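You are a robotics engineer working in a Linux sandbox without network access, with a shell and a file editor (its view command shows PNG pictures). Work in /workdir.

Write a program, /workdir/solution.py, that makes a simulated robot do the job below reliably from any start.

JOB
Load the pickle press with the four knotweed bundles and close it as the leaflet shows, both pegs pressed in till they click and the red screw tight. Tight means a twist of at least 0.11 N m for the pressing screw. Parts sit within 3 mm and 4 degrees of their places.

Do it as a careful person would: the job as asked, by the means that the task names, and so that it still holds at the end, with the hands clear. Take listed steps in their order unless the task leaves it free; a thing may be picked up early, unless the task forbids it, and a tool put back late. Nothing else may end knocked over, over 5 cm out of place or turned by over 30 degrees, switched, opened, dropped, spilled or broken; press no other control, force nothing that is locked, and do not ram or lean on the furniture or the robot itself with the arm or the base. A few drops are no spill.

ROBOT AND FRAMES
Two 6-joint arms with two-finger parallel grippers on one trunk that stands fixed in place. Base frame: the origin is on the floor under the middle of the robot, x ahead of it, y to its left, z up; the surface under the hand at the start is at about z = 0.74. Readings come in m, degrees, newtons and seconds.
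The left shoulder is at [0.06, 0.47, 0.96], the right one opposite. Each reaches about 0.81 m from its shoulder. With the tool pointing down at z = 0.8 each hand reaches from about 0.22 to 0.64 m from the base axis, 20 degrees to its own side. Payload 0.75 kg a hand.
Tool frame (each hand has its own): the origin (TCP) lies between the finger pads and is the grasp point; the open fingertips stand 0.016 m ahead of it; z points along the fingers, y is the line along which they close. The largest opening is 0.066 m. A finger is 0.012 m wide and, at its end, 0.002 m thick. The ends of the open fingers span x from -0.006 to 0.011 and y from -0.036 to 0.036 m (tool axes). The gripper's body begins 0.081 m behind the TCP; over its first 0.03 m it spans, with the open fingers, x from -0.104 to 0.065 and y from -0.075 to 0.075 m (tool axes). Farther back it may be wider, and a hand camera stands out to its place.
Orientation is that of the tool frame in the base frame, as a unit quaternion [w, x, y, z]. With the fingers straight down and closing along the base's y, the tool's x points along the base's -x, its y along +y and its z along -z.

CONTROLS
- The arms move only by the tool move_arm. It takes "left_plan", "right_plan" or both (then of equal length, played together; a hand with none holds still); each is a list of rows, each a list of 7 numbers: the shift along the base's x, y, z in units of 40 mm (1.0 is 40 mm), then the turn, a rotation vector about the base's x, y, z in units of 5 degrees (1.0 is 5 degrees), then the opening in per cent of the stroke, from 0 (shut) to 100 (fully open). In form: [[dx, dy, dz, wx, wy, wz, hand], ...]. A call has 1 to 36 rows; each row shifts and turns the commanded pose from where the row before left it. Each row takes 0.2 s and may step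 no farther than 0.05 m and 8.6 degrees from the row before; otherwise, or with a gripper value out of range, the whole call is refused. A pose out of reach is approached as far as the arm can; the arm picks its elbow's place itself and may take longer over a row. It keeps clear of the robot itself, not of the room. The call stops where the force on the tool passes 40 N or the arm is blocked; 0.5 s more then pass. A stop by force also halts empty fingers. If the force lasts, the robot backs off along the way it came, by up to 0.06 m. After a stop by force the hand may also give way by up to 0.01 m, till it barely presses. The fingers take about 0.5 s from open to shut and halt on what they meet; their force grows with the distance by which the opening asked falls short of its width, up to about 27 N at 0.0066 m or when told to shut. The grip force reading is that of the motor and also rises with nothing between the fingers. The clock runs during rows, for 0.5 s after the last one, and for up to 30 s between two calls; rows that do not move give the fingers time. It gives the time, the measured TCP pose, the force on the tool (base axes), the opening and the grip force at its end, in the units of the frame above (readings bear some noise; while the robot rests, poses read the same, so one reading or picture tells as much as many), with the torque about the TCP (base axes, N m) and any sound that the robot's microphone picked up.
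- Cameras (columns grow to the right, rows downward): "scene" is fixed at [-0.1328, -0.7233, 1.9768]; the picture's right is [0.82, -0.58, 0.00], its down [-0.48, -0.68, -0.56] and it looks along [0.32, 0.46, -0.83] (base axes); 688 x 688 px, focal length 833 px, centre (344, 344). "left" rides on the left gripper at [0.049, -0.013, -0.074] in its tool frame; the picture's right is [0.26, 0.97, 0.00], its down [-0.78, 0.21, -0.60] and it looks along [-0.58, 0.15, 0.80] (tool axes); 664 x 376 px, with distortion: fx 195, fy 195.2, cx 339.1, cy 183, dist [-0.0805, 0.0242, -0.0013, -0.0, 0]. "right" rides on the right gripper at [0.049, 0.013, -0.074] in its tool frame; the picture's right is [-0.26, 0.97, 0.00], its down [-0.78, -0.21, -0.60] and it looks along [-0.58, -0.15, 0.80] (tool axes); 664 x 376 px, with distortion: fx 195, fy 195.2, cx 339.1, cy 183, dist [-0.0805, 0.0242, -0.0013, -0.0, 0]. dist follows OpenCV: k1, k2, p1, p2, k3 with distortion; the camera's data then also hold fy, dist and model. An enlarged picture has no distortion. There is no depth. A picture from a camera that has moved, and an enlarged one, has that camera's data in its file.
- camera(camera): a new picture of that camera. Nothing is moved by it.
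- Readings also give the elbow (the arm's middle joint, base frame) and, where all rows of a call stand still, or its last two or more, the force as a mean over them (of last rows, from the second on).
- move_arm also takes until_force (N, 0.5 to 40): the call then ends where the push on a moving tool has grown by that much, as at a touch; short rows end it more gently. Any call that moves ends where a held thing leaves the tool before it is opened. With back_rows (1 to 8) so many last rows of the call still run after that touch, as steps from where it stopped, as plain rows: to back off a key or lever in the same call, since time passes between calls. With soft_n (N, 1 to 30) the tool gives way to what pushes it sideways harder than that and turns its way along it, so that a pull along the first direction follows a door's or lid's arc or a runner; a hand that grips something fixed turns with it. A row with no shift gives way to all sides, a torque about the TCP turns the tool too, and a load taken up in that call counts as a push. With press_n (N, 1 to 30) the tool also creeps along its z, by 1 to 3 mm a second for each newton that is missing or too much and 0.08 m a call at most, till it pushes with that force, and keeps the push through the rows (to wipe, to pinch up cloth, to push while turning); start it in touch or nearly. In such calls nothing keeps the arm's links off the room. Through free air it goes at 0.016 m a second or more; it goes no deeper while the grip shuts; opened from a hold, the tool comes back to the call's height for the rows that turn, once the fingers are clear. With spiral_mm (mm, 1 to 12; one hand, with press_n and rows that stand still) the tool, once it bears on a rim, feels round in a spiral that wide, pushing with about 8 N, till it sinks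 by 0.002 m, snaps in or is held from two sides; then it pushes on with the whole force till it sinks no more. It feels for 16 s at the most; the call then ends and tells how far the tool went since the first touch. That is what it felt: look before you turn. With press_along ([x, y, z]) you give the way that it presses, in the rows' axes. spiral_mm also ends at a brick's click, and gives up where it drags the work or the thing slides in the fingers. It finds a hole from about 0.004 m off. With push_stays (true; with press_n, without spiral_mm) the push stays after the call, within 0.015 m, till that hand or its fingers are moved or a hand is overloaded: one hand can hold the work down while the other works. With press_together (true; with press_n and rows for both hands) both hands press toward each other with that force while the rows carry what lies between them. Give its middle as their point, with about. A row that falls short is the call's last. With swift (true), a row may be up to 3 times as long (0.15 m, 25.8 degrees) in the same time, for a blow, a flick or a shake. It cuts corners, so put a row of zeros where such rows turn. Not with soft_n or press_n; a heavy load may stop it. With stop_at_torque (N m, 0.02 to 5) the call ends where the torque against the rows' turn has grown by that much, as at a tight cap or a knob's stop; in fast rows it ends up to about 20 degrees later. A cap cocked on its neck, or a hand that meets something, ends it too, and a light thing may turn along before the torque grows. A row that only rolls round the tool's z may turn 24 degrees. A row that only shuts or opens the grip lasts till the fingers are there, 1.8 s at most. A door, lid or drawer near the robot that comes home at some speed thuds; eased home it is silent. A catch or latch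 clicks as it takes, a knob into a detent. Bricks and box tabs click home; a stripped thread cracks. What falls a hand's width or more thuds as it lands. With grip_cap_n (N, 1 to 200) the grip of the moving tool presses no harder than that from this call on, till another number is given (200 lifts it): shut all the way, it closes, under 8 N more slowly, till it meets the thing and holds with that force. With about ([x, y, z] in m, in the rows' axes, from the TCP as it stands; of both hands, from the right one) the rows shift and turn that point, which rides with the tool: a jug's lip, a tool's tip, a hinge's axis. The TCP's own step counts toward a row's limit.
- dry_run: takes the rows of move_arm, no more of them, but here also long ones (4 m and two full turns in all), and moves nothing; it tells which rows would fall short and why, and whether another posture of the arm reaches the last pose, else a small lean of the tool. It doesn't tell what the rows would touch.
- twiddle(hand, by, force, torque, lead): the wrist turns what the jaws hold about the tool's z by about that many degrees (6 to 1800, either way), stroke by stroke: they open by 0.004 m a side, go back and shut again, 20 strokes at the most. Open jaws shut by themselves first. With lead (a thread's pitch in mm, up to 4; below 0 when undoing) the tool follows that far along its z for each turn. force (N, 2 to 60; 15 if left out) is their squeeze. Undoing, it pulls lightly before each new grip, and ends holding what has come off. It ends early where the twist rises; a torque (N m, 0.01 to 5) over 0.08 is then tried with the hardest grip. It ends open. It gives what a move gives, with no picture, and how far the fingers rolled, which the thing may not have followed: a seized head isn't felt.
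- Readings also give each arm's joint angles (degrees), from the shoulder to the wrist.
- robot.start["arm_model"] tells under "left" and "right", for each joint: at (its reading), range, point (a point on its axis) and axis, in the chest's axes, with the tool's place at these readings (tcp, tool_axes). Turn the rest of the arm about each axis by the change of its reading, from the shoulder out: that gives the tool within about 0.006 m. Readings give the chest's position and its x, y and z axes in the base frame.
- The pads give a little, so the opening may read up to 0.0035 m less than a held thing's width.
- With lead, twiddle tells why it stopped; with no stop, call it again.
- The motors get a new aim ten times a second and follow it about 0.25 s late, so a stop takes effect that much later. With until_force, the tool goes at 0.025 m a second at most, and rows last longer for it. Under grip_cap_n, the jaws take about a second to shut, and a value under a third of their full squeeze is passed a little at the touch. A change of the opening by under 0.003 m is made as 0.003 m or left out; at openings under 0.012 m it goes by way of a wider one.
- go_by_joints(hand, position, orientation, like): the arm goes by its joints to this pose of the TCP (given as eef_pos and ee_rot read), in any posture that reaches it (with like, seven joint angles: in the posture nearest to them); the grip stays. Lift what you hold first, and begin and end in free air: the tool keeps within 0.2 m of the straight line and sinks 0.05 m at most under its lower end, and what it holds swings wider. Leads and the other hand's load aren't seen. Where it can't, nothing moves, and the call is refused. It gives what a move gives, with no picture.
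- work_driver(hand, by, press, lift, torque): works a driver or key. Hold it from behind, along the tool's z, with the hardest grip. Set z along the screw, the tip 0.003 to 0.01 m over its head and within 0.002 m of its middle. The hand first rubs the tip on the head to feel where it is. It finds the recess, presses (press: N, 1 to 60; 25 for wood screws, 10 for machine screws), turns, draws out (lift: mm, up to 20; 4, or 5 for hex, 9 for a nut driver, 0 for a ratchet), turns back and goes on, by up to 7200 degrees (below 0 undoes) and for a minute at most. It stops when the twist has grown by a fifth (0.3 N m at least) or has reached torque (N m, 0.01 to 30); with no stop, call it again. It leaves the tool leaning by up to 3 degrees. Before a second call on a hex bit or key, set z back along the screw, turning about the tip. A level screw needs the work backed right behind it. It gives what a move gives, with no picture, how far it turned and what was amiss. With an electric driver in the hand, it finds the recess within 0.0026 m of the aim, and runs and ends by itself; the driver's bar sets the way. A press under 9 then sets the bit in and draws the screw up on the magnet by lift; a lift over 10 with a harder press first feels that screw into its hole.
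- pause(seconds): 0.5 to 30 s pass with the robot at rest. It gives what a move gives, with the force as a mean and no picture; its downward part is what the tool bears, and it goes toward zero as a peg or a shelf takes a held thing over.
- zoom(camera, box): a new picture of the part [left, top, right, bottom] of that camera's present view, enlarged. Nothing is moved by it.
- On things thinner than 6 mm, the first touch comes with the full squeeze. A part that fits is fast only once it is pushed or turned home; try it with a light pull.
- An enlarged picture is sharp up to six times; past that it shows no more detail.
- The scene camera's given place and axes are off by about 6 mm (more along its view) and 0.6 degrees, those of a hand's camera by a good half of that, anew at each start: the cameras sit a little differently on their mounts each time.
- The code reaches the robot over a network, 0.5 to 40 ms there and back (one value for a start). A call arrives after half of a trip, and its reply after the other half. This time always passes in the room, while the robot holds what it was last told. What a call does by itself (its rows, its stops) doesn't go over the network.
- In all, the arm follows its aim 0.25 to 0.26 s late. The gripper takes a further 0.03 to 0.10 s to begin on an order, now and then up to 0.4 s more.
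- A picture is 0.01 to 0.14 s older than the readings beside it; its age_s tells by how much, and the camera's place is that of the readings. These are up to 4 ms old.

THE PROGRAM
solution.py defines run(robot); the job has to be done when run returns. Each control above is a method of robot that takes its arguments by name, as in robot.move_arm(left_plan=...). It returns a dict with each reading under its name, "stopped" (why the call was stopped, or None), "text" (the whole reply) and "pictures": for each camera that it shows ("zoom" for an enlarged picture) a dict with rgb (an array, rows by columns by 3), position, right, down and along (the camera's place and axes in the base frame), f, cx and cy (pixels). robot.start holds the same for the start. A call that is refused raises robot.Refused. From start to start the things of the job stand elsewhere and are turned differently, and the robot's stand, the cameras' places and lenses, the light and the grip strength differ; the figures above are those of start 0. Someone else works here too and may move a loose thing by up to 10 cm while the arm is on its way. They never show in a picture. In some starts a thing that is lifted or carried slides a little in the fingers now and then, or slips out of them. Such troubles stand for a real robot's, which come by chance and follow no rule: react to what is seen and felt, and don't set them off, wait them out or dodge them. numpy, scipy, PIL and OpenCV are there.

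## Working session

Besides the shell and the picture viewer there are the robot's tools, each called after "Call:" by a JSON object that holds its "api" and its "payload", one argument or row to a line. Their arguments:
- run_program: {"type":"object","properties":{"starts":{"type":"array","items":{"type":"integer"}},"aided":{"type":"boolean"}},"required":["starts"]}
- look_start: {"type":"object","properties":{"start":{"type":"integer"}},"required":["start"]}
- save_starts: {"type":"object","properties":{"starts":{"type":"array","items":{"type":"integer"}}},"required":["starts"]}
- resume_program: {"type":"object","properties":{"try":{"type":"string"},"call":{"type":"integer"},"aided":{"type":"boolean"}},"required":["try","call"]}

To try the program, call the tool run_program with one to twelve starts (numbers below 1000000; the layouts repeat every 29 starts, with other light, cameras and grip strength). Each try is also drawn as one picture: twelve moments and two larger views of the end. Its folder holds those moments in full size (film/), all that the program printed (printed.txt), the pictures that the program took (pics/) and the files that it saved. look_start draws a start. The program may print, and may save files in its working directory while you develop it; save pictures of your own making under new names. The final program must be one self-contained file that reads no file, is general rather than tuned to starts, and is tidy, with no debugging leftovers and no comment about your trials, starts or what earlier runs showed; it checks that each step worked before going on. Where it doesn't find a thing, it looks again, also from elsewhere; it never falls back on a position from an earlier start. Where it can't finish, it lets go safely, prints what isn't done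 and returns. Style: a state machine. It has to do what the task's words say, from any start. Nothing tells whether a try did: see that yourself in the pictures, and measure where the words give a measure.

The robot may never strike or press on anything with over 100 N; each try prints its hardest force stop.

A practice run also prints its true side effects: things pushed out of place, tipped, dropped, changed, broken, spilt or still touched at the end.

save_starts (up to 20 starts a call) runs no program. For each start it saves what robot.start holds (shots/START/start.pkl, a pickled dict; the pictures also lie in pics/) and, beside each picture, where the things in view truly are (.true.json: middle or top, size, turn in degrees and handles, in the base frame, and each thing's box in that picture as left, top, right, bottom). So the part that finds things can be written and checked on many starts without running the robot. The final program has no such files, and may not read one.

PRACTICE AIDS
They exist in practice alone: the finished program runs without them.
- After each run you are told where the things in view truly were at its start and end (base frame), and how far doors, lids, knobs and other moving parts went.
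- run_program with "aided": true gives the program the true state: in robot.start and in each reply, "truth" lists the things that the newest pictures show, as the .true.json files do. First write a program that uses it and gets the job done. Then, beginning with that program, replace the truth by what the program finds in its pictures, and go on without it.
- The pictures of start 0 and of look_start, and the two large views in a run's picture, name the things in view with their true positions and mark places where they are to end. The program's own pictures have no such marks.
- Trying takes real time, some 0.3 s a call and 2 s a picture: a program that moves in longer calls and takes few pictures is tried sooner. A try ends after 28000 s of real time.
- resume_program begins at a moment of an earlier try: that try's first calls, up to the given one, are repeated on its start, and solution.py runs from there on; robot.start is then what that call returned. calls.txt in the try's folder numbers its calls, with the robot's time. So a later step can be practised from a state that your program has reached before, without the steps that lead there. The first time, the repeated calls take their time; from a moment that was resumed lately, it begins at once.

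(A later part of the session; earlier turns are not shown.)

```bash
cd /workdir; cat dev/fn.sh; sed -n 1,140p runs/079_start126/dev.txt | cut -c1-260
```

```text
rng () 
{ 
    awk -F'[][ ]' -v a=$2 -v b=$3 '$2>=a && $2<=b' runs/$1/dev.txt | grep -E "${4:-.}" | cut -c1-${5:-150}
}
[2 1] STATE SURVEY t 1 cpu 1
[3 2] grip left 66.0 -> 66.0 0.1
[5 4] grip left 30.0 -> 30.0 0.1
[6 4] calib left True [ 49.82 -10.07 -69.79]
[7 4] grip right 66.0 -> 66.0 0.0
[9 6] grip right 30.0 -> 30.0 0.0
[10 6] calib right True [ 42.32  13.02 -68.08]
[11 10] travel left [0.09 0.24 1.  ] q [-83. 101. 113.  -0.  78.  -3.] bias [0. 0. 0. 0. 0. 0.]
[12 13] travel right [ 0.09 -0.24  1.  ] q [ 83. 102. 114.  -0.  78.   3.] bias [0. 0. 0. 0. 0. 0.]
[17 13] cands [0.42 0.39 0.37 0.34 0.33 0.33 0.32 0.32] t 12
[18 13]  measure scene leaflet span 56/4 match 1.00 mk 0.00 shown 1.00 surp 1.7 [ 20.4 -15.8 -17.7   0.1   0.6  -1.5] err [-107.5   10.9  -18.2] yaw -0.6
[18 13] examine leaflet 0.20 [0.6  0.04 0.74]
[18 13] FOUND scene leaflet [0.63 0.02 0.74] err [-95.8   7.3  -0.5] yaw -0.7
[18 13] cands [0.44 0.39 0.37 0.37 0.36 0.35 0.34 0.34] t 21
[19 13]  measure scene press board span 34/4 match 0.82 mk 0.18 shown 0.71 surp 1.3 [ 30.8 -36.8  -8.7   0.2  -0.   -0.3] err [-0.6  6.  -8.7] yaw -0.5
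[19 13] examine press board 0.04 [ 0.39 -0.22  0.74]
[20 13]  measure scene press board span 34/4 match 0.69 mk 0.17 shown 0.63 surp 0.6 [24.7 -6.8  1.9  0.2  0.1 -1.9] err [ -6.7 569.2   1.9] yaw 83.5
[20 13] examine press board -0.10 [0.39 0.31 0.74]
[21 13]  measure scene press board span 34/4 match 0.55 mk 0.20 shown 0.70 surp 0.6 [24.3 -9.4 -0.2  0.2  0.1 -1. ] err [ 37.7 521.8  -0.2] yaw -6.5
[21 13] examine press board -0.30 [0.43 0.26 0.74]
[22 13]  measure scene press board span 34/4 match 0.69 mk 0.19 shown 0.63 surp 0.6 [20.3 11.2  2.   0.2  0.1 -2.5] err [ -6.8 569.3   2. ] yaw 83.5
[22 13] examine press board -0.09 [0.39 0.29 0.74]
[23 13]  measure scene press board span 34/4 match 0.40 mk 0.28 shown 0.89 surp 1.0 [ 21.4 -30.4  -5.3  -0.2   0.2  -2.9] err [  12.2 -240.7   -5.3] yaw -0.8
[23 13] examine press board -0.40 [ 0.41 -0.48  0.74]
[24 13]  measure scene press board span 34/4 match 0.82 mk 0.18 shown 0.71 surp 1.1 [ 21.9 -19.   -8.8   0.2   0.   -0.3] err [-0.5  5.9 -8.8] yaw -0.5
[24 13] examine press board 0.03 [ 0.4  -0.24  0.74]
[24 13] FOUND scene press board [ 0.41 -0.26  0.74] err [-3.2  6.6 -0. ] yaw -0.5
[24 13] cands [0.46 0.39 0.39 0.38 0.38 0.38 0.37 0.37] t 34
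[25 13]  measure scene bundle board span 30/4 match 1.00 mk 0.00 shown 0.68 surp 0.6 [ 25.2 -14.5  -1.3   0.1   0.   -0.9] err [ 1.2  6.5 -1.3] yaw -0.4
[25 13] examine bundle board 0.14 [0.44 0.3  0.74]
[25 13] FOUND scene bundle board [0.46 0.28 0.74] err [ 0.6  6.4 -0. ] yaw -0.4
[25 13] cands [0.43 0.39 0.33 0.32 0.31 0.3  0.3  0.3 ] t 55
[26 13]  measure scene tub span 25/4 match 1.00 mk 1.00 shown 0.97 surp 0.7 [ 27.2 -20.1   2.9   0.1  -0.1   1.7] err [-3.5  6.9  2.9] yaw -0.1
[26 13] examine tub 0.12 [0.43 0.02 0.74]
[26 13] FOUND scene tub [ 0.46 -0.    0.74] err [-2.8  5.2  0. ] yaw -0.1
[26 13] cands [0.51 0.51 0.33 0.32 0.31] t 66
[27 13]  measure scene lid span 22/4 match 0.99 mk 1.00 shown 0.90 surp 0.6 [ 21.9 -21.6   1.9  -0.4  -0.   -1.8] err [-4.1  6.4  2. ] yaw -0.6
[27 13] examine lid 0.11 [ 0.39 -0.26  0.74]
[27 13] FOUND scene lid [ 0.41 -0.28  0.75] err [-3.6  6.6  0.5] yaw -0.6
[27 13] cands [0.53 0.42 0.41 0.4  0.39 0.37 0.37 0.36] t 73
[28 13]  measure scene grid span 20/4 match 0.97 mk 0.96 shown 0.99 surp 0.6 [ 16.4 -12.2   2.8   0.1  -0.1   0.5] err [-2.1  8.3  2.8] yaw -0.4
[28 13] examine grid 0.09 [0.44 0.24 0.74]
[28 13] FOUND scene grid [0.46 0.22 0.75] err [-1.1  6.9  0. ] yaw -0.4
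[28 13] cands [0.38 0.37 0.37 0.36 0.36 0.36 0.36 0.36] t 84
[29 13]  measure scene plate span 20/4 match 0.53 mk 0.05 shown 1.00 surp 0.6 [  7.1 -23.   -1.8   0.2  -0.   -0.4] err [ 352.  -475.    -9.3] yaw -4.4
[29 13] examine plate -0.59 [ 0.76 -0.61  0.74]
[30 13]  measure scene plate span 20/4 match 0.37 mk 0.05 shown 1.00 surp 0.3 [ -9.4 -15.5  -0.1  -0.    0.   -0.5] err [ 310.4 -467.5   -7.6] yaw -4.5
[30 13] examine plate -0.75 [ 0.73 -0.61  0.74]
[31 13]  measure scene plate span 20/4 match 0.47 mk 0.00 shown 0.75 surp 0.5 [ 23.8 -21.8   0.7   0.   -0.   -0.3] err [26.1 36.1 -2.6] yaw 89.5
[31 13] examine plate -0.71 [ 0.41 -0.1   0.74]
[32 13]  measure scene plate span 20/4 match 0.99 mk 0.90 shown 0.59 surp 0.5 [ 18.2 -20.1   1.3  -0.1  -0.1   3.4] err [-4.5  7.9  1.4] yaw -0.6
[32 13] examine plate 0.01 [ 0.39 -0.14  0.74]
[33 13]  measure scene plate span 20/4 match 0.94 mk 0.14 shown 0.97 surp 0.5 [16.1 -8.3  1.9  0.1 -0.1 -2.4] err [ 47.5 388.    2.4] yaw -6.4
[33 13] examine plate -0.13 [0.44 0.23 0.74]
[34 13]  measure scene plate span 20/4 match 0.38 mk 0.00 shown 0.97 surp 1.1 [15.6 -7.2  1.8 -0.4 -2.6 -0.2] err [122.1 493.3   1.9] yaw 84.3
[34 13] examine plate -0.77 [0.52 0.34 0.74]
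[34 13] FOUND scene plate [ 0.41 -0.16  0.75] err [-4.3  7.5  0.5] yaw -0.6
[34 13] cands [0.42 0.37] t 130
[35 13]  measure scene screw span 13/20 match 0.21 mk 0.00 shown 1.00 surp 0.9 [  6.8  -2.8   0.6   4.6   0.8 -20.2] err [-24.2  36.4   6.1] yaw -22.2
[35 13] examine screw -0.59 [ 0.4  -0.41  0.76]
[35 13] cands [0.47 0.43 0.39 0.38 0.35 0.32 0.32 0.32] t 149
[36 13]  measure scene bundle span 14/20 match 0.46 mk 0.41 shown 1.01 surp 0.7 [ 7.5 -9.2 -0.5 -4.6  1.9 -1.4] err [-17.7  10.2   1.2] yaw -4.8
[36 13] examine bundle -0.32 [0.59 0.34 0.76]
[37 13]  measure scene bundle span 14/20 match 0.62 mk 0.06 shown 1.00 surp 0.4 [-9.3 -8.5  0.8 -0.  -0.1  1.4] err [26.8  2.4  0.5] yaw 2.5
[37 13] examine bundle -0.36 [0.47 0.36 0.76]
[38 13]  measure scene bundle span 14/20 match 0.52 mk 0.12 shown 1.00 surp 0.2 [-8.2 -4.6 -0.2 -0.  -0.1 -1.5] err [-25.9  12.5  -0.5] yaw -0.4
[38 13] examine bundle -0.42 [0.42 0.36 0.76]
[39 13]  measure scene bundle span 14/20 match 0.54 mk 0.00 shown 1.00 surp 0.7 [-1.1 -2.8 -0.  -0.1 -5.3  5.8] err [-24.2  33.2   0.8] yaw 7.7
[39 13] examine bundle -0.48 [0.59 0.36 0.76]
[40 13]  measure scene bundle span 14/20 match 0.54 mk 0.06 shown 1.00 surp 0.7 [ 3.6  9.  -0.5 -0.5 -5.3  5.6] err [-25.6  11.9   1.5] yaw 7.5
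[40 13] examine bundle -0.44 [0.58 0.33 0.76]
[41 13]  measure scene bundle span 14/20 match 1.00 mk 0.00 shown 0.13 surp 0.1 [-5.5 -1.8 -0.   0.   0.  -0.5] err [-197.2 -593.4   -8.3] yaw -0.5
[41 13] examine bundle -0.36 [ 0.19 -0.25  0.76]
[42 13]  measure scene bundle span 14/20 match 0.94 mk 1.00 shown 1.00 surp 0.7 [17.7 13.2  1.1 -0.1 -0.2 -1.5] err [-0.1  7.3  0.7] yaw -0.5
[42 13] examine bundle 0.19 [0.47 0.33 0.76]
[42 13] FOUND scene bundle [0.49 0.35 0.76] err [ 0.3  6.8 -0.3] yaw -1.1
[43 13]  measure scene bundle span 14/20 match 0.45 mk 0.00 shown 0.57 surp 0.4 [ 16.6 -16.6   0.6  -0.   -0.   -0.3] err [-175.1 -626.9   -7.8] yaw -0.3
[43 13] examine bundle -0.59 [ 0.19 -0.27  0.76]
[44 13]  measure scene bundle span 14/20 match 0.45 mk 0.00 shown 0.57 surp 0.3 [16.7  3.9  0.4 -0.  -0.  -0.3] err [-175.  -627.1   -7.9] yaw -0.3
[44 13] examine bundle -0.58 [ 0.19 -0.29  0.76]
[44 13] cands [0.48 0.34 0.34 0.33 0.32 0.32 0.32 0.32] t 179
[45 13]  measure scene peg span 11/20 match 0.11 mk 0.00 shown 1.00 surp 0.3 [-0.3 -4.2  0.   0.  -0.  -8.8] err [-26.3  31.8   0. ] yaw 77.1
[45 13] examine peg -0.64 [ 0.61 -0.23  0.75]
[46 13]  measure scene peg span 11/20 match 0.27 mk 0.00 shown 1.00 surp 0.5 [11.  -2.3 -0.1  1.   2.6  9.7] err [ 45.3 107.7   6.8] yaw -9.9
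[46 13] examine peg -0.48 [ 0.37 -0.41  0.75]
[47 13]  measure scene peg span 11/20 match 0.20 mk 0.00 shown 1.00 surp 0.3 [13.9 -7.8  0.2  0.  -0.   4. ] err [-30.1  28.2   0.2] yaw -85.2
[47 13] examine peg -0.55 [ 0.59 -0.23  0.75]
[48 13]  measure scene peg span 11/20 match 0.17 mk 0.00 shown 1.00 surp 1.0 [  4.2  -6.3   0.1   0.   -0.  -30.5] err [-23.5  23.7   0.1] yaw 57.0
[48 13] examine peg -0.58 [ 0.31 -0.49  0.75]
[49 13]  measure scene peg span 11/20 match 0.60 mk 0.00 shown 1.00 surp 0.5 [11.9 -8.3 -2.1 -0.   0.   6.2] err [-198.1  579.7    5.9] yaw -34.3
[49 13] examine peg -0.15 [0.43 0.32 0.75]
[50 13]  measure scene peg span 11/20 match 0.38 mk 0.00 shown 1.00 surp 0.7 [ 13.8 -11.2  -0.9   0.    0.  -19.3] err [-200.9  650.8    7.1] yaw -55.1
[50 13] examine peg -0.37 [0.42 0.4  0.75]
[51 13]  measure scene peg span 11/20 match 0.20 mk 0.00 shown 1.00 surp 0.1 [ 0.2  4.6  0.1 -0.  -0.   2.7] err [  86.8 -369.4    0.1] yaw 10.6
[51 13] examine peg -0.55 [ 0.72 -0.64  0.75]
[52 13]  measure scene peg span 11/20 match 0.25 mk 0.00 shown 1.00 surp 0.0 [ 0.4 -0.5  0.   0.  -0.  -0.3] err [-45.6 647.5   0. ] yaw -36.0
[52 13] examine peg -0.50 [0.59 0.38 0.75]
[53 13]  measure scene peg span 11/20 match 0.36 mk 0.00 shown 1.00 surp 0.5 [ 3.3  3.5 -1.1  3.7 -1.2 -2.3] err [ 69.6 121.5   4.9] yaw -70.7
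[53 13] examine peg -0.39 [ 0.4  -0.4   0.75]
[54 52] travel left [0.35 0.32 0.93] q [-29.  78. 105.  -0.  64.  -1.] bias [ 0. -0. -0.  0.  0.  0.]
[55 52]  measure left bundle span 50/12 match 0.92 mk 0.65 shown 0.87 surp 3.7 [-44.7   6.6   2.2   2.8   2.2  -8.1] err [9.6 7.4 1.9] yaw -6.2
[56 52]  measure left bundle span 4/6 match 0.90 mk 0.96 shown 0.86 surp 4.5 [-12.1  -3.3  10.7   3.7  -3.2   1.7] err [27.1  2.  10.4] yaw 2.7
[61 52] cands [] t 224
[61 52] cands [0.48 0.37 0.37 0.32 0.32 0.3 ] t 248
[62 52]  measure left bundle span 14/20 match 0.81 mk 0.58 shown 1.00 surp 1.1 [-2.8  0.4  5.2 -1.1 -0.2  1.5] err [ 29.1 -13.3   4.9] yaw -1.8
[62 52] examine bundle 0.11 [0.64 0.31 0.76]
[62 52] FOUND left bundle [0.64 0.31 0.76] err [ 31.9 -12.8   0.6] yaw -1.6
[63 52]  measure left bundle span 14/20 match 0.90 mk 0.88 shown 1.00 surp 0.3 [-3.   0.4  1.8 -0.2 -0.   1.5] err [25.1 -4.4  1.4] yaw -1.4
[63 52] examine bundle 0.15 [0.41 0.34 0.76]
[63 52] FOUND left bundle [0.41 0.34 0.76] err [25.8 -4.2 -0.3] yaw -1.3
[64 52]  measure left bundle span 14/20 match 0.94 mk 1.00 shown 0.62 surp 0.5 [-5.8  2.3  2.1 -0.4 -0.2 -2.1] err [26.6 -7.7  1.7] yaw -1.1
[64 52] examine bundle 0.10 [0.52 0.33 0.76]
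[64 52] FOUND left bundle [0.52 0.33 0.76] err [28.2 -6.4 -0.3] yaw -1.5
[64 52] cands [0.35 0.3  0.28 0.27 0.26 0.25 0.23 0.23] t 266
[65 52]  measure left peg span 11/20 match 0.57 mk 0.00 shown 1.00 surp 1.1 [ 4.7  1.6 -7.2 -0.3 -0.1 -1.9] err [-74.2 508.9  -7.2] yaw -27.9
[65 52] examine peg -0.18 [0.56 0.24 0.75]
[66 52]  measure left peg span 11/20 match 0.57 mk 0.00 shown 1.00 surp 1.1 [ 2.7 -2.2 -9.1 -1.6  2.  -6.9] err [-106.7  507.1   -1.2] yaw -33.0
[66 52] examine peg -0.18 [0.53 0.24 0.75]
[67 52]  measure left peg span 11/20 match 0.39 mk 0.00 shown 1.00 surp 0.5 [ 5.  10.2 -3.2  0.  -0.   2.4] err [-108.5  905.1   -3.2] yaw -52.8
[67 52] examine peg -0.36 [0.53 0.63 0.75]
[68 52]  measure left peg span 11/20 match 0.55 mk 0.00 shown 1.00 surp 1.2 [ 12.   -1.1 -10.1   1.2   1.3   2. ] err [-75.4 427.5 -10.1] yaw -29.0
[68 52] examine peg -0.20 [0.55 0.16 0.75]
[69 52]  measure left peg span 11/20 match 0.44 mk 0.00 shown 1.01 surp 1.3 [  5.8   3.5 -10.1   3.5   1.1   6.8] err [-105.6  434.    -2.9] yaw -24.1
[69 52] examine peg -0.26 [0.53 0.17 0.75]
[70 52]  measure left peg span 11/20 match 0.44 mk 0.00 shown 0.86 surp 0.6 [ -1.5   0.2  -1.9  -0.   -0.1 -14.7] err [-248.1  657.     6.1] yaw 56.6
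[70 52] examine peg -0.31 [0.39 0.39 0.75]
[71 52]  measure left peg span 11/20 match 0.32 mk 0.00 shown 1.00 surp 0.8 [ 1.   5.6 -5.2  0.1 -0.  -6.2] err [-86.4 939.3  -5.2] yaw -61.5
[71 52] examine peg -0.43 [0.55 0.67 0.75]
[72 52]  measure left peg span 11/20 match 0.53 mk 0.00 shown 1.01 surp 0.8 [ 7.2 -0.5 -5.5 -0.   0.  -9. ] err [-78.2 458.   -5.5] yaw -40.0
[72 52] examine peg -0.22 [0.55 0.19 0.75]
[73 52]  measure left peg span 11/20 match 0.63 mk 0.00 shown 1.00 surp 0.4 [-10.2   5.1   0.1   0.    0.  -10. ] err [-89.1 480.3   0.1] yaw -36.1
[73 52] examine peg -0.12 [0.56 0.21 0.75]
[74 76] travel left [0.11 0.23 1.  ] q [-83. 102. 114.  -0.  78.  -3.] bias [16.7 -4.7  1.7 -5.1 -0.6  3.8]
[75 80] travel right [ 0.46 -0.39  0.93] q [ 12.  65.  86.   0.  69. -35.] bias [-0. -0.  0. -0.  0. -0.]
[80 80] cands [0.41] t 301
[81 80]  measure right screw span 13/20 match 0.80 mk 0.00 shown 0.45 surp 1.2 [-0.   0.7 -1.8 -3.1  4.5  0.9] err [-8.9 -0.6 -1.8] yaw -0.9
[81 80] examine screw -0.18 [ 0.42 -0.45  0.76]
[81 80] cands [0.38 0.28 0.27 0.26 0.26 0.25 0.24 0.24] t 309
[82 80]  measure right peg span 11/20 match 0.99 mk 0.00 shown 1.00 surp 1.3 [ 8.   4.5 -6.2 -2.2  3.1  2.2] err [ 2.5 -5.  -6.2] yaw 88.0
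[82 80] examine peg 0.24 [ 0.63 -0.28  0.75]
```

```bash
cd /workdir; cat src/c_vision.py
```

```text
# ---------------------------------------------------------------- pictures

def camera_pose(picture):
    axes = np.column_stack([picture["right"], picture["down"], picture["along"]])
    left, _, right = np.linalg.svd(axes)
    return pose(left @ right, picture["position"])


def cross2(a, b):
    return a[..., 0] * b[..., 1] - a[..., 1] * b[..., 0]


class View:
    """A picture without distortion, and the pose of its camera.

    hidden: the mask of pixels not to be heeded; blockers: the (pose, boxes) that may stand in front of what is sought
    twins: the places of other things that look like it
    """

    NEAR = 0.008

    def __init__(self, rgb, focal, centre, camera):
        self.rgb, self.focal, self.centre, self.camera = rgb, focal, np.asarray(centre, float), camera
        self.size = np.array(rgb.shape[1::-1])
        self.log = np.log(cv2.GaussianBlur(rgb.astype(np.float32), (0, 0), 0.8) + 12)
        self.hidden = np.zeros(rgb.shape[:2], np.uint8)
        self.blockers, self.twins = [], []

    @classmethod
    def of(cls, picture, camera):
        return cls(picture["rgb"], picture["f"], (picture["cx"] - 0.5, picture["cy"] - 0.5), camera)

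    def coarser(self, focal):
        """This view scaled down so that its focal length is at most the given one."""
        if focal >= self.focal:
            return self
        scale = focal / self.focal
        rgb = cv2.resize(self.rgb, None, fx=scale, fy=scale, interpolation=cv2.INTER_AREA)
        return View(rgb, focal, (self.centre + 0.5) * scale - 0.5, self.camera)

    def pixels(self, seen):
        """Pixels of points given in the camera's frame."""
        return seen[..., :2] / np.maximum(seen[..., 2:], 1e-4) * self.focal + self.centre

    def project(self, points):
        return self.pixels(apply(inverse(self.camera), points))

    def inside(self, pixels, border=0):
        return ((pixels >= border) & (pixels <= self.size - 1 - border)).all(-1)

    def hull(self, seen):
        """Corners of the outline of a convex piece, in the camera's frame."""
        front, behind = seen[seen[:, 2] >= self.NEAR], seen[seen[:, 2] < self.NEAR]
        if len(front) == 0:
            return None
        if len(behind):
            share = (front[:, None, 2:] - self.NEAR) / (front[:, None, 2:] - behind[None, :, 2:])
            seen = np.vstack([front, (front[:, None] + share * (behind[None] - front[:, None])).reshape(-1, 3)])
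        return seen[cv2.convexHull(self.pixels(seen).astype(np.float32), returnPoints=False)[:, 0]]

    def cover(self, solids, at):
        """The mask of what these pieces cover."""
        mask = np.zeros_like(self.hidden)
        for piece in solids:
            corners = self.hull(apply(inverse(self.camera) @ at, piece))
            if corners is not None:
                fixed = np.round(np.clip(self.pixels(corners), -1e5, 1e5) * 8).astype(np.int32)
                cv2.fillConvexPoly(mask, fixed, 1, shift=3)
        return mask

    def hide(self, solids, at):
        self.hidden |= cv2.dilate(self.cover(solids, at), np.ones((5, 5), np.uint8))

    def blocked(self, points):
        """Which points lie behind one of the blockers."""
        hit = np.zeros(len(points), bool)
        for at, boxes in self.blockers:
            eye = apply(inverse(at), self.camera[:3, 3])
            rays = (apply(inverse(at), points) - eye)[:, None, None] + 1e-9
            shares = (boxes - eye) / rays
            enter, leave = shares.min(2).max(2), shares.max(2).min(2)
            hit |= ((enter < leave) & (leave > 0) & (enter < 1 - 2 * MM / norm(rays[:, 0]))).any(1)
        return hit

    def _walk(self, corners, spacing, stride):
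        """Points along a hull, no closer than spacing (pixels) and stride (m), with their outward normals."""
        ends = np.roll(corners, -1, 0)
        steps = self.pixels(ends) - self.pixels(corners)
        counts = np.minimum(norm(steps) / spacing, norm(ends - corners) / stride) + 1e-9
        starts = np.r_[0, np.cumsum(counts)]
        at = np.arange(0.5, starts[-1])
        i = np.searchsorted(starts, at, "right") - 1
        share = (at - starts[i]) / counts[i]
        return corners[i] + share[:, None] * (ends[i] - corners[i]), unit(steps[i, ::-1] * [1, -1])

    def outline(self, shape, at, spacing=4.0, whole=False):
        """Visible points of a thing's outline (camera frame), their normals, and which are on holes or marks."""
        relative = inverse(self.camera) @ at
        hulls = [h for h in (self.hull(apply(relative, piece)) for piece in shape.solids) if h is not None]
        stride = 0.7 * spacing * norm(relative[:3, 3]) / self.focal
        parts = [np.zeros((0, 6))]
        for corners in hulls:
            seen, normals = self._walk(corners, spacing, stride)
            outside = self.pixels(seen) + 1.5 * normals
            keep = np.ones(len(seen), bool)
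            for other in hulls:
                if other is not corners:
                    polygon = self.pixels(other)
                    keep &= (cross2(np.roll(polygon, -1, 0) - polygon, outside[:, None] - polygon) < 0).any(1)
            parts.append(np.column_stack([seen, normals, np.zeros(len(seen))])[keep])
        for hole in shape.holes:
            seen = apply(relative, hole)
            if relative[:3, 2] @ unit(seen.mean(0)) < -0.3 and seen[:, 2].min() > self.NEAR:
                seen, normals = self._walk(self.hull(seen), spacing / 2, stride / 2)
                parts.append(np.column_stack([seen, -normals, np.ones(len(seen))]))
        seen, ways, facing = np.moveaxis(shape.marks @ relative[:3, :3].T, 1, 0)
        seen = seen + relative[:3, 3]
        normals = unit(self.pixels(seen + MM * ways) - self.pixels(seen))[:, ::-1] * [-1, 1]
        turned_to = ((facing * unit(seen)).sum(1) < -0.3) & (seen[:, 2] > self.NEAR)
        rows = np.vstack(parts + [np.column_stack([seen, normals, np.ones(len(seen))])[turned_to]])
        if not whole and len(rows):
            rows = rows[self.inside(self.pixels(rows[:, :3]), 4)]
            x, y = np.round(self.pixels(rows[:, :3])).astype(int).T
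            rows = rows[self.hidden[y, x] == 0]
            rows = rows[~self.blocked(apply(self.camera, rows[:, :3]))]
        return rows[:, :3], rows[:, 3:5], rows[:, 5] > 0

    def edges(self, shape, seen, normals, inner, reach):
        """Offset along each normal of the likeliest step down in a shape's tones, and that step's strength."""
        steps = np.arange(-int(reach) - 3, int(reach) + 4, dtype=np.float32)
        line = self.pixels(seen)[:, None] + steps[None, :, None] * normals[:, None]
        sideways = np.column_stack([-normals[:, 1], normals[:, 0]])[:, None]
        profile = 0
        for side in (-1, 1, 0):
            grid = (line + side * sideways).astype(np.float32)
            profile = profile + cv2.remap(self.log, grid, None, cv2.INTER_LINEAR, borderMode=cv2.BORDER_REPLICATE) / 3
        change = profile[:, :-2] - profile[:, 2:]
        fall = np.where(inner[:, None], change @ shape.ink, (change @ shape.tones.T).max(-1))
        before, here, after, steps = fall[:, :-2], fall[:, 1:-1], fall[:, 2:], steps[2:-2]
        peak = (here >= before) & (here > after)
        peak &= cv2.remap(self.hidden, grid, None, cv2.INTER_NEAREST)[:, 2:-2] == 0
        merit = peak * np.sqrt(np.clip(here, 0, 0.3)) * np.exp(-0.5 * (steps / (0.8 * reach + 1)) ** 2)
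        best = (np.arange(len(seen)), merit.argmax(1))
        bend = np.minimum(before - 2 * here + after, -1e-9)[best]
        offsets = steps[best[1]] + np.clip(0.5 * (before - after)[best] / bend, -0.5, 0.5)
        return offsets, np.where(merit[best] > 0, here[best], 0)

    def gradients(self, seen, normals, pivot):
        """How far each outline point moves along its normal for a twist of the thing about pivot."""
        depth = seen[:, 2:]
        push = self.focal / depth * np.column_stack([normals, -(normals * seen[:, :2]).sum(1) / depth[:, 0]])
        push = push @ self.camera[:3, :3].T
        return np.column_stack([push, np.cross(apply(self.camera, seen) - pivot, push)])


class Fit:
    """A thing's outline laid on the edges in a view, starting from a guess near its expected pose.

    twist: from the expected pose to the one found; covariance: of that twist
    match: share of the visible outline that lies on edges; shown: share of the outline that is visible
    marked: the match of its holes and marks alone
    """

    REACHES = (12, 8, 5, 3, 2, 2)
    FAINT = 0.03
    INDEPENDENT_POINTS = 40

    def __init__(self, view, shape, expected, prior, guess=None):
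        self.view, self.twist = view, np.zeros(6) if guess is None else twist_to(expected, guess)
        self.covariance, self.surprise = prior, 0.0
        self.match = self.marked = self.shown = 0.0
        self.pose = nudged(expected, self.twist)
        stiffness = np.linalg.inv(prior)
        for reach in self.REACHES:
            seen, normals, inner = view.outline(shape, self.pose)
            if len(seen) < 8:
                return
            slopes = view.gradients(seen, normals, self.pose[:3, 3])
            offsets, strengths = view.edges(shape, seen, normals, inner, reach)
            trust = np.clip(strengths / 0.12, 0, 1) * (strengths > self.FAINT)
            trust *= min(0.5, self.INDEPENDENT_POINTS / len(offsets))
            step = np.zeros(6)
            for scale in reach / np.array([1, 2, 3, 4, 4]):
                weights = trust / (1 + ((offsets - slopes @ step) / max(scale, 1.0)) ** 2) ** 2
                information = slopes.T @ (slopes * weights[:, None]) + stiffness
                step = np.linalg.solve(information, slopes.T @ (weights * offsets) - stiffness @ self.twist)
            self.pose = nudged(self.pose, step)
            self.twist = twist_to(expected, self.pose)
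        self.covariance = np.linalg.inv(information)
        hits = (strengths > self.FAINT) & (abs(offsets - slopes @ step) < 1.5)
        self.match, self.marked = hits.mean(), hits[inner].sum() / max(inner.sum(), 8)
        self.shown = len(offsets) / max(len(view.outline(shape, self.pose, whole=True)[0]), 1)
        self.surprise = np.sqrt(self.twist @ stiffness @ self.twist)

    def merit(self):
        mistaken = any(norm(self.pose[:3, 3] - twin) < 16 * MM for twin in self.view.twins)
        return self.match - 0.01 * self.surprise - 0.8 * max(0.25 - self.shown, 0) - mistaken

    @classmethod
    def best(cls, view, shape, expected, prior, guesses=(None,)):
        return max((cls(view, guise, expected, prior, guess) for guise in shape.guises for guess in guesses),
                   key=cls.merit)


class Sweep:
    """Scores a shape's outline against a view's edges at every place of a lattice on a plane."""

    DIRECTIONS = 24
    UNSEEN = 0.2

    def __init__(self, view, shape, step, distance):
        self.view, self.shape, self.step = view, shape, step
        self.scale = min(1.0, 1.5 * distance / (step * view.focal))
        size = np.maximum(np.round(view.size * self.scale).astype(int), 8)
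        self.scale = size / view.size
        colours = cv2.GaussianBlur(cv2.resize(view.log, size, interpolation=cv2.INTER_AREA), (0, 0), 0.8)
        slopes = []
        for tone in np.float32(shape.glance):
            dx, dy = cv2.Sobel(colours @ tone, -1, 1, 0) / 4, cv2.Sobel(colours @ tone, -1, 0, 1) / 4
            slopes.append((dx, dy) / (np.hypot(dx, dy) + 0.04))
        hidden = cv2.resize(view.hidden * 255, size, interpolation=cv2.INTER_AREA) > 0
        self.answers = []
        for angle in np.arange(self.DIRECTIONS) * 2 * np.pi / self.DIRECTIONS:
            cos, sin = np.float32([np.cos(angle), np.sin(angle)])
            answer = np.max([np.maximum(-cos * dx - sin * dy, 0) for dx, dy in slopes], axis=0) ** 3
            answer[hidden] = self.UNSEEN
            self.answers.append(answer)

    def scores(self, at, axes, cells, points):
        """Mean answer for the pose shifted by -cells..cells steps along each of two axes."""
        view, size = self.view, 2 * cells + 1
        extent = np.ptp(view.project(apply(at, self.shape.points)), axis=0).sum()
        seen, normals, inner = view.outline(self.shape, at, np.clip(extent / points, 1, 50), whole=True)
        seen, normals = seen[~inner], normals[~inner]
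        total = np.zeros((size, size), np.float32)
        if len(seen) == 0:
            return total
        pick = np.linspace(0, len(seen) - 1, min(points, len(seen))).astype(int)
        centre = (view.centre + 0.5) * self.scale - 0.5
        lens = np.array([[view.focal * self.scale[0], 0, centre[0]],
                         [0, view.focal * self.scale[1], centre[1]], [0, 0, 1]])
        strides = lens @ view.camera[:3, :3].T @ np.transpose(axes) * self.step
        corners = seen[pick] @ lens.T - cells * strides.sum(1)
        kinds = np.round(np.arctan2(normals[pick, 1], normals[pick, 0]) / (2 * np.pi) * self.DIRECTIONS).astype(int)
        for corner, kind in zip(corners, kinds % self.DIRECTIONS):
            total += cv2.warpPerspective(self.answers[kind], np.column_stack([strides, corner]), (size, size),
                                         flags=cv2.INTER_LINEAR | cv2.WARP_INVERSE_MAP, borderValue=self.UNSEEN)
        return total / len(pick)

    def peaks(self, poses, axes, span, count=1, points=48, clutter=0.0):
        """The best (score, pose) at separate places within span of any of the poses.

        So much of the mean score round about as clutter tells is taken off.
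        """
        cells = int(np.ceil(span / self.step))
        scores = np.array([self.scores(at, axes, cells, points) for at in poses])
        best, found = scores.max(0), []
        if clutter:
            best -= clutter * cv2.GaussianBlur(best, (0, 0), 0.7 * self.shape.radius / self.step)
        for _ in range(count):
            row, column = np.unravel_index(best.argmax(), best.shape)
            offset = (np.array([column, row]) - cells) * self.step @ np.array(axes)
            found.append((best[row, column], moved(poses[scores[:, row, column].argmax()], offset)))
            cv2.circle(best, (int(column), int(row)), int(np.ceil(0.015 / self.step)), 0, -1)
        return found
```

```bash
cd /workdir; ls runs/079_start126/v | head -60; cat dev/build.py; ls dev | head -150
```

```text
0018_scene_leaflet.jpg
0019_scene_press_board.jpg
0020_scene_press_board.jpg
0021_scene_press_board.jpg
0022_scene_press_board.jpg
0023_scene_press_board.jpg
0024_scene_press_board.jpg
0025_scene_bundle_board.jpg
0026_scene_tub.jpg
0027_scene_lid.jpg
0028_scene_grid.jpg
0029_scene_plate.jpg
0030_scene_plate.jpg
0031_scene_plate.jpg
0032_scene_plate.jpg
0033_scene_plate.jpg
0034_scene_plate.jpg
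0035_scene_screw.jpg
0036_scene_bundle.jpg
0037_scene_bundle.jpg
0038_scene_bundle.jpg
0039_scene_bundle.jpg
0040_scene_bundle.jpg
0041_scene_bundle.jpg
0042_scene_bundle.jpg
0043_scene_bundle.jpg
0044_scene_bundle.jpg
0045_scene_peg.jpg
0046_scene_peg.jpg
0047_scene_peg.jpg
0048_scene_peg.jpg
0049_scene_peg.jpg
0050_scene_peg.jpg
0051_scene_peg.jpg
0052_scene_peg.jpg
0053_scene_peg.jpg
0056_left_bundle.jpg
0062_left_bundle.jpg
0063_left_bundle.jpg
0064_left_bundle.jpg
0065_left_peg.jpg
0066_left_peg.jpg
0067_left_peg.jpg
0068_left_peg.jpg
0069_left_peg.jpg
0070_left_peg.jpg
0071_left_peg.jpg
0072_left_peg.jpg
0073_left_peg.jpg
0081_right_screw.jpg
0082_right_peg.jpg
0083_right_peg.jpg
0084_right_peg.jpg
0085_right_peg.jpg
0086_right_peg.jpg
0087_right_peg.jpg
0088_right_peg.jpg
0089_right_peg.jpg
0090_right_peg.jpg
0093_right_peg.jpg
import glob,sys
src=''.join(open(f).read() for f in sorted(glob.glob('/workdir/src/?_*.py')))
if 'final' in sys.argv: open('/workdir/solution.py','w').write(src)
else:
    open('/workdir/dev/sol.py','w').write(src+'\n\n'+open('/workdir/dev/hook.py').read())
    exp=[a for a in sys.argv[1:] if a.endswith('.py')]
    open('/workdir/solution.py','w').write("import sys; sys.path.insert(0,'/workdir/dev')\nfrom sol import *\n"+(open(exp[0]).read() if exp else 'run=dev_run\n'))
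__pycache__
base.py
brief.sh
build.py
dev.txt
e069.txt
e075.txt
e10.py
e11.py
e12.py
e13.py
e14.py
e15.py
e16.py
e17.py
e18.py
e19.py
e20.py
e21.py
e22.py
e23.py
e24.py
e25.py
e26.py
e5.py
e6.py
e7.py
e8.py
e9.py
e_009_start15.pkl
e_009_start18.pkl
e_009_start4.pkl
ed.py
edata.py
emodel.py
endcheck.py
ends.py
eng0.py
ent.py
fin.py
final_safe1.py
final_v2.py
final_v3.py
final_v4.py
fingerfit.py
fn.sh
hook.py
lag.py
lib0.py
m.png
m1.png
mont.py
od.py
off.py
pic.py
plot.py
rect.py
rel.py
rel2.py
rel3.py
rel4.py
rev.py
shapefit.py
shapefit2.py
sol.py
src_v1
src_v10
src_v11
src_v12
src_v2
src_v3
src_v4
src_v5
src_v6
src_v7
src_v8
src_v9
sum.sh
t1.py
t10.py
t11.py
t12.py
t13.py
t14.py
t15.py
t16.py
t17.py
t18.py
t19.py
t2.py
t20.py
t21.py
t22.py
t23.py
t24.py
t25.py
t26.py
t27.py
t28.py
t29.py
t3.py
t30.py
t31.py
t32.py
t33.py
t34.py
t35.py
t36.py
t4.py
t40.py
t41.py
t5.py
t6.py
t7.py
t8.py
t9.py
t_body.py
t_push.py
truthnow.py
truths.py
u1.py
u10.py
u11.py
u12.py
u2.py
u3.py
u4.py
u5.py
u6.py
u7.py
u8.py
u9.py
x1.py
x10.py
x11.py
x12.py
x13.py
x14.py
x15.py
x16.py
x17.py
x18.py
x2.py
x3.py
x4.py
x5.py
x6.py
x7.py
x8.py
x9.py
```

View /workdir/runs/079_start126/v/0056_left_bundle.jpg

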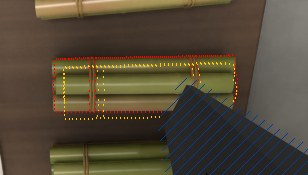

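```bash
cd /workdir; cat dev/hook.py; ls runs/079_start126/pics | head -70 | tail -22
```

```text
"""development logging: wraps robot and some methods; exec'd in the solution's namespace"""
import os, time, pickle, builtins
np.set_printoptions(precision=2,suppress=True,linewidth=170)
class Dev:
    truth={}; keys=set(); n=0; calls=0; clock=0; log=None; keep=True; t0=time.time()
def say(*a):
    if Dev.log is None: Dev.log=open('dev.txt','w')
    builtins.print('[%d %.0f]'%(Dev.calls,Dev.clock),*a,file=Dev.log,flush=True)
KIND={'pickle press tub':TUB,'drain grid':GRID,'pressing plate':PLATE,'pickle press lid':LID,'knotweed bundle':BUNDLE,'locking peg':PEG,'pressing screw':SCREW,'knotweed bundle board':BUNDLE_BOARD,'pickle press board':PRESS_BOARD,'pickle press leaflet':LEAFLET}
def truth_pose(t):
    sh=KIND[t['name']]; R=spin(UP,t['yaw'])
    if t['tilt']>45 and sh is not BUNDLE: R=R@spin(X,t['tilt'])
    T=moved(R,np.array(t['centre']))
    if sh is BUNDLE or (sh is PEG and t['tilt']>45): return T
    if sh is PEG: return T@shift(z=8)
    if sh is SCREW: return T@shift(z=15.5)
    return T@shift(z=-t['size'][2]*500)
def versus(shape,at):
    shape=TUB if shape is LIDDED_TUB else shape
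    c=[truth_pose(t) for t in Dev.truth.get(shape,[])]
    if not c: return ''
    T=min(c,key=lambda T:norm(T[:3,3]-at[:3,3])); p=at@shift(z=-8) if shape is PEG and T[2,2]>.99 and at[2,2]<.5 else at
    return 'err %s yaw %.1f'%(((p[:3,3]-T[:3,3])*1000).round(1),(yaw_of(at)-yaw_of(T)+90)%180-90)
class Spy:
    def __init__(s,r): s.r=r; s.start=r.start; s.Refused=r.Refused; s.take(r.start)
    def take(s,r):
        Dev.clock=r.get('clock',Dev.clock); new={}
        for t in r.get('truth') or []:
            if t['name'] in KIND: new.setdefault(KIND[t['name']],[]).append(t)
        for k,v in new.items():
            old=[o for o in Dev.truth.get(k,[]) if all(norm(np.subtract(o['centre'],t['centre']))>.015 for t in v)]
            Dev.truth[k]=(v+old)[:{BUNDLE:4,PEG:2}.get(k,1)]
        if r.get('stopped'): say('STOP',r['stopped'])
        if 'out of reach' in r.get('text',''): say('REACH',[l for l in r['text'].split('\n') if 'out of reach' in l][0][-150:])
        for k in r:
            if k not in Dev.keys and not any(x in k for x in ('times','allow','mean force','stopped in')): Dev.keys.add(k); Dev.calls and say('KEY',k,str(r[k])[:200])
        for l in r.get('text','').split('\n'):
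            if any(x in l.lower() for x in ('sound','click','thud','crack','micro','hear')): say('SOUND',l[:200])
        return r
    def __getattr__(s,n):
        def f(**k):
            r=getattr(s.r,n)(**k); Dev.calls+=1; return s.take(r)
        return f
def snap(view,items,tag):
    im=view.rgb[...,::-1].copy()
    im[(view.hidden>0)&((np.add.outer(np.arange(im.shape[0]),np.arange(im.shape[1]))%12)==0)]=(160,60,0)
    for sh,T,col in items:
        P,n,hole=view.outline(sh,T,4)
        for x,y in np.round(view.pixels(P)).astype(int): im[y:y+2,x:x+1]=col
    os.makedirs('v',exist_ok=True); cv2.imwrite('v/%04d_%s.jpg'%(Dev.calls,tag.replace(' ','_')),im,[1,88])
def wrap_method(cls,name,after):
    old=getattr(cls,name)
    def new(self,*a,**k):
        r=old(self,*a,**k); after(self,r,*a,**k); return r
    setattr(cls,name,new)
def _m(self,fit,camera,thing,expected,prior,span,swing,*a,**k):
    Dev.lastfit,Dev.lastexp,Dev.lastprior=fit,expected,prior
    if fit is None: return say(' measure',camera.name,thing.name,'not in view')
    say(' measure %s %s span %.0f/%.0f match %.2f mk %.2f shown %.2f surp %.1f'%(camera.name,thing.name,span*1000,swing,fit.match,fit.marked,fit.shown,fit.surprise),(fit.twist*np.r_[[1000]*3,[57.3]*3]).round(1),versus(thing.shape,fit.pose))
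    if Dev.keep and not thing.known: snap(fit.view,[(thing.shape,expected,(0,200,255)),(thing.shape,fit.pose,(0,0,255))],camera.name+'_'+thing.name)
wrap_method(Eyes,'measure',_m)
def dump(name,v,shape,**k):
    os.makedirs('o',exist_ok=True)
    pickle.dump(dict(png=cv2.imencode('.png',v.rgb)[1],hidden=np.packbits(v.hidden),focal=v.focal,centre=v.centre,camera=v.camera,blockers=v.blockers,shape=[n for n,x in _SH.items() if x is shape][0],exp=Dev.lastexp,prior=Dev.lastprior,truth=Dev.truth.get(TUB if shape is LIDDED_TUB else shape),**k),open('o/%04d_%s.pkl'%(Dev.calls,name.replace(' ','_')),'wb'))
def _cf(s,r,cam,t,at):
    say('examine',t.name,'%.2f'%r[0],at[:3,3].round(3))
    if Dev.lastfit is not None and Dev.lastfit.match>.5: dump('c_%s_%s'%(cam.name,t.name),Dev.lastfit.view,t.shape,found=Dev.lastfit.pose,result=r[0])
wrap_method(Eyes,'examine',_cf)
wrap_method(Eyes,'adopt',lambda s,r,c,t,*a: say('FOUND',c.name,t.name,t.pose[:3,3].round(3),versus(t.shape,t.pose)))
_cands=Eyes.candidates; Eyes.candidates=lambda s,*a: _cands(*a)
wrap_method(Eyes,'candidates',lambda s,r,*a: say('cands',np.array([x[0] for x in r[:8]]),'t %.0f'%(time.time()-Dev.t0)))
wrap_method(Hand,'calibrate',lambda s,r: say('calib',s.name,r,s.mount[:3,3]*1000))
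_SH={n:v for n,v in list(globals().items()) if isinstance(v,Shape)}
def checkpoint(obj,tag):
    class P(pickle.Pickler):
        def persistent_id(s,o):
            if isinstance(o,Spy): return 'robot'
            if isinstance(o,Shape): return [n for n,v in _SH.items() if v is o][0]
    with open('ck_%s_%d.pkl'%(tag,Dev.calls),'wb') as f: P(f).dump((obj,Dev.calls,Dev.truth))
def restore(robot,path):
    class U(pickle.Unpickler):
        def persistent_load(s,p): return robot if p=='robot' else _SH[p]
    obj,Dev.calls,Dev.truth=U(open(path,'rb')).load(); obj[0].eyes.__dict__.setdefault('let_downs',[]); return obj
def rel(tub,t):
    T=inverse(tub.pose)@t.pose
    return '%s yaw %.1f tilt %.1f'%((T[:3,3]*1000).round(1),(yaw_of(T)+90)%180-90,angle_between(T[:3,2],UP))
def _tw(a,b): return (twist_to(a,b)*np.r_[[1000]*3,[57.3]*3]).round(1)
wrap_method(Arm,'grip',lambda s,r,o: say('grip',s.side,'%.1f -> %.1f'%(o*1000,r*1000),s.reply[s.side+'_grasp_force']))
wrap_method(Worker,'line',lambda s,r,h,t: say('line',h.name,h.pose[:3,3].round(4)*1000,'lag',(h.arm.lag()*1000).round(1),'F',h.arm.reply[h.name+'_ft_force'],'w %.1f'%(h.arm.width*1000)))
wrap_method(Worker,'settle',lambda s,r,h,*a,**k: say('settle',h.name,'lag',(h.arm.lag()*1000).round(1),'trim',h.arm.trim.round(1)))
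wrap_method(Worker,'travel',lambda s,r,h,t: say('travel',h.name,t[:3,3].round(3),'q',h.arm.posture.round(),'bias',_tw(np.eye(4),h.local)))
wrap_method(Worker,'take',lambda s,r,p,t,*a: say('TOOK',t.name,p.hand.name,'yaw lean roll',*ylr(p.grasp,t.shape),'cost %.1f'%p.cost))
wrap_method(Worker,'see_load',lambda s,r,c,h: say('inhand',c.name,r,_tw(inverse(h.grasp.tool),h.load.local)))
def photo(w,name,at,r=.12,tag='photo'):
    cam=w.scene if name=='scene' else [h for h in w.hands if h.name==name][0]
    b=cam.box_around(at+block(1000*r,1000*r,500*r))
    if b is not None: snap(cam.view(b),[],tag)
def all_things():
    return [Thing(n,s) for n,s in [('leaflet',LEAFLET),('bboard',BUNDLE_BOARD),('pboard',PRESS_BOARD),('tub',TUB),('lid',LID),('grid',GRID),('plate',PLATE),('screw',SCREW)]+[('bundle%d'%i,BUNDLE) for i in range(4)]+[('peg%d'%i,PEG) for i in range(2)]]

_absorb=Map.absorb
def _ab(s,fit,*a): Dev.absorbed=fit; _absorb(s,fit,*a)
Map.absorb=_ab
def _pp(self,r,h,t,p):
    f=Dev.absorbed
    if not r: return say(' pinpoint',h.name,'failed')
    say(' pinpoint %s match %.2f surp %.1f'%(h.name,f.match,f.surprise),(f.twist*np.r_[[1000]*3,[57.3]*3]).round(1))
    if Dev.keep: snap(f.view,[(t.shape,f.pose,(0,0,255))],h.name+'_pin')
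wrap_method(Eyes,'pinpoint',_pp)

def _obs(self,r,cam,t,**k):
    if Dev.lastfit is None: return
    f=Dev.absorbed if r else Dev.lastfit
    if f is not Dev.lastfit: say('  refit %s match %.2f surp %.1f'%(t.name,f.match,f.surprise),(f.twist*np.r_[[1000]*3,[57.3]*3]).round(1),versus(t.shape,f.pose))
    if not r: say('  UNSEEN',cam.name,t.name)
    if Dev.keep: snap(f.view,[(t.shape,Dev.lastexp,(0,200,255)),(t.shape,f.pose,(0,0,255))],cam.name+'_'+t.name+('' if r else '_BAD'))
    if not r or f is not Dev.lastfit or f.match<t.shape.fair-.05:
        dump(cam.name+'_'+t.name,f.view,t.shape,tool=t.carrier.pose if isinstance(t.carrier,Hand) else None)
wrap_method(Eyes,'observe',_obs)
def true_rel(job,t):
    """truth of the nearest such thing in the true tub's frame"""
    if not Dev.truth.get(TUB) or not Dev.truth.get(t.shape): return ''
    tub=truth_pose(Dev.truth[TUB][0]); tub=tub if tub[:3,0]@job.tub.pose[:3,0]>0 else tub@spin(UP,180)
    me=job.in_tub(t); c=min(Dev.truth[t.shape],key=lambda x:norm((inverse(tub)@truth_pose(x))[:3,3]-me[:3,3])); T=inverse(tub)@truth_pose(c)
    return 'TRUE %s yaw %.0f tilt %s'%((T[:3,3]*1000).round(1),(yaw_of(T)+90)%180-90,c['tilt'])
wrap_method(PressJob,'sight',lambda s,r,h,*a: say('SIGHT',h.load.name,rel(s.tub,h.load),true_rel(s,h.load)))
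wrap_method(PressJob,'post_watcher',lambda s,r,h,t: say('WATCHER',r and r.name))
wrap_method(PressJob,'efforts',lambda s,r,sites: say('EFFORTS',r[0].round(1),r.min().round(1),sites[r.argmin()][:2,3].round(3),yaw_of(sites[r.argmin()]).round(),'now',sites[0][:2,3].round(3),yaw_of(sites[0]).round(),len(r)))
wrap_method(PressJob,'stand_in_hole',lambda s,r,t,*a: say('STANDS',r,t.name,rel(s.tub,t),true_rel(s,t)))
wrap_method(PressJob,'push_till_click',lambda s,r,*a: say('CLICK',r))
wrap_method(Arm,'push',lambda s,r,at,f: say('push',f[-1].round(),'F',s.reply[s.side+'_ft_force'],'off',((s.tool[:3,3]-at[:3,3])*1000).round(1),'z %.1f'%(s.tool[2,3]*1000)))
wrap_method(Arm,'twist',lambda s,r,*a: say('TWIST',r,s.posture.round(),'M',s.reply[s.side+'_moment'],'F',s.reply[s.side+'_ft_force']))
wrap_method(Arm,'feel',lambda s,r,*a: say('FEEL',s.trouble))
wrap_method(Worker,'lower',lambda s,r,*a,**k: say('lowered %.1f'%r))
wrap_method(PressJob,'lay',lambda s,r,h,w,g: say('LAID',(g[:3,3]*1000).round(1),'grasp',(h.grasp.tool[:3,3]*1000).round(1)))
wrap_method(Planner,'direct',lambda s,r,*a: say('direct %.1f'%r.cost))
wrap_method(Planner,'relay',lambda s,r,*a: say('relay %.1f'%r.cost))
wrap_method(PressJob,'sits',lambda s,r,t,*a: say('REVIEW',r,t.name,rel(s.tub,t),true_rel(s,t)))
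def all_true(job):
    if not Dev.truth.get(TUB) or not job.tub.known: return ''
    tub=truth_pose(Dev.truth[TUB][0]); tub=tub if tub[:3,0]@job.tub.pose[:3,0]>0 else tub@spin(UP,180); out=[]
    for sh,n in ((GRID,'G'),(BUNDLE,'B'),(PLATE,'P'),(LID,'L'),(PEG,'p'),(SCREW,'S')):
        for c in Dev.truth.get(sh,[]):
            T=inverse(tub)@truth_pose(c); p=T[:3,3]*1000
            if abs(p[0])<110 and abs(p[1])<55: out.append('%s(%.1f %.1f %.0f y%.0f t%s)'%(n,*p,(yaw_of(T)+90)%180-90,c['tilt']))
    return ' '.join(out)
wrap_method(PressJob,'sits',lambda s,r,t,*a: say('ALL',all_true(s)))
import builtins,traceback
def print(*a): say('PRINT',*a); builtins.print('[%d]'%Dev.calls,*a) if Dev.loud or a[0].startswith(('Not done','The press')) else None
Dev.loud=False; Dev.lastfit=None
def _logged(job,state,f):
    def g():
        say('STATE',state.name,'t %.0f cpu %.0f'%(time.time()-Dev.t0,time.process_time()))
        hs=job.handlers; job.handlers=None; checkpoint((job,state),state.name); job.handlers=hs
        if state is Dev.until: raise SystemExit
        return f()
    return g
Dev.until=None; PressJob.PATIENCE=9
def dev_run(robot,until=None,ck=None):
    robot=Spy(robot); Dev.until=until; first=State.SURVEY
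    job=PressJob(robot) if ck is None else None
    if ck: job,first=restore(robot,ck); job.handlers={k:getattr(job,v) for k,v in _HANDLERS.items()}
    job.handlers={k:_logged(job,k,f) for k,f in job.handlers.items()}
    if ck and first is not State.SURVEY: job.handlers[State.SURVEY]=lambda: first
    try: job.run()
    except SystemExit: pass
    except Exception: say('CRASH',traceback.format_exc()); builtins.print(traceback.format_exc()[-600:])
    say('FINAL',all_true(job))
    say('END t %.0f cpu %.0f'%(time.time()-Dev.t0,time.process_time()))
_HANDLERS=dict(zip(State,'survey place_tub fit_grid fit_bundle fit_plate fit_lid fit_peg fit_screw tighten clear'.split()))
wrap_method(Eyes,'rummage',lambda s,r,c,t,*a: say('RUMMAGE',t.name,t.known and (t.pose[:3,3].round(3),angle_between(t.pose[:3,:3]@t.shape.rest[2,:3],UP).round(),versus(t.shape,t.pose))))
wrap_method(Planner,'handiest',lambda s,r,*a: say('handiest %.1f'%r.cost,r.hand.name,*ylr(r.grasp,a[0].shape),r.grasp.askew,r.grasp.width))
wrap_method(PressJob,'move_aside',lambda s,r,t,site: say('ASIDE',t.name,t.pose[:2,3].round(3),'site',site[:2,3].round(3)))
wrap_method(PressJob,'place_tub',lambda s,r: say('SITE',s.tub.pose[:2,3].round(3),yaw_of(s.tub.pose).round()))

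def ylr(g,shape):
    R=DOWN[:3,:3].T@shape.rest[:3,:3]@g.tool[:3,:3]
    y,r,l=Rotation.from_matrix(R).as_euler('ZXY',degrees=True); return round(-y),round(l),round(r)
034_zoom.json
034_zoom.png
035_zoom.json
035_zoom.png
036_zoom.json
036_zoom.png
037_zoom.json
037_zoom.png
038_zoom.json
038_zoom.png
039_zoom.json
039_zoom.png
041_zoom.json
041_zoom.png
042_zoom.json
042_zoom.png
043_zoom.json
043_zoom.png
044_zoom.json
044_zoom.png
045_zoom.json
045_zoom.png
```

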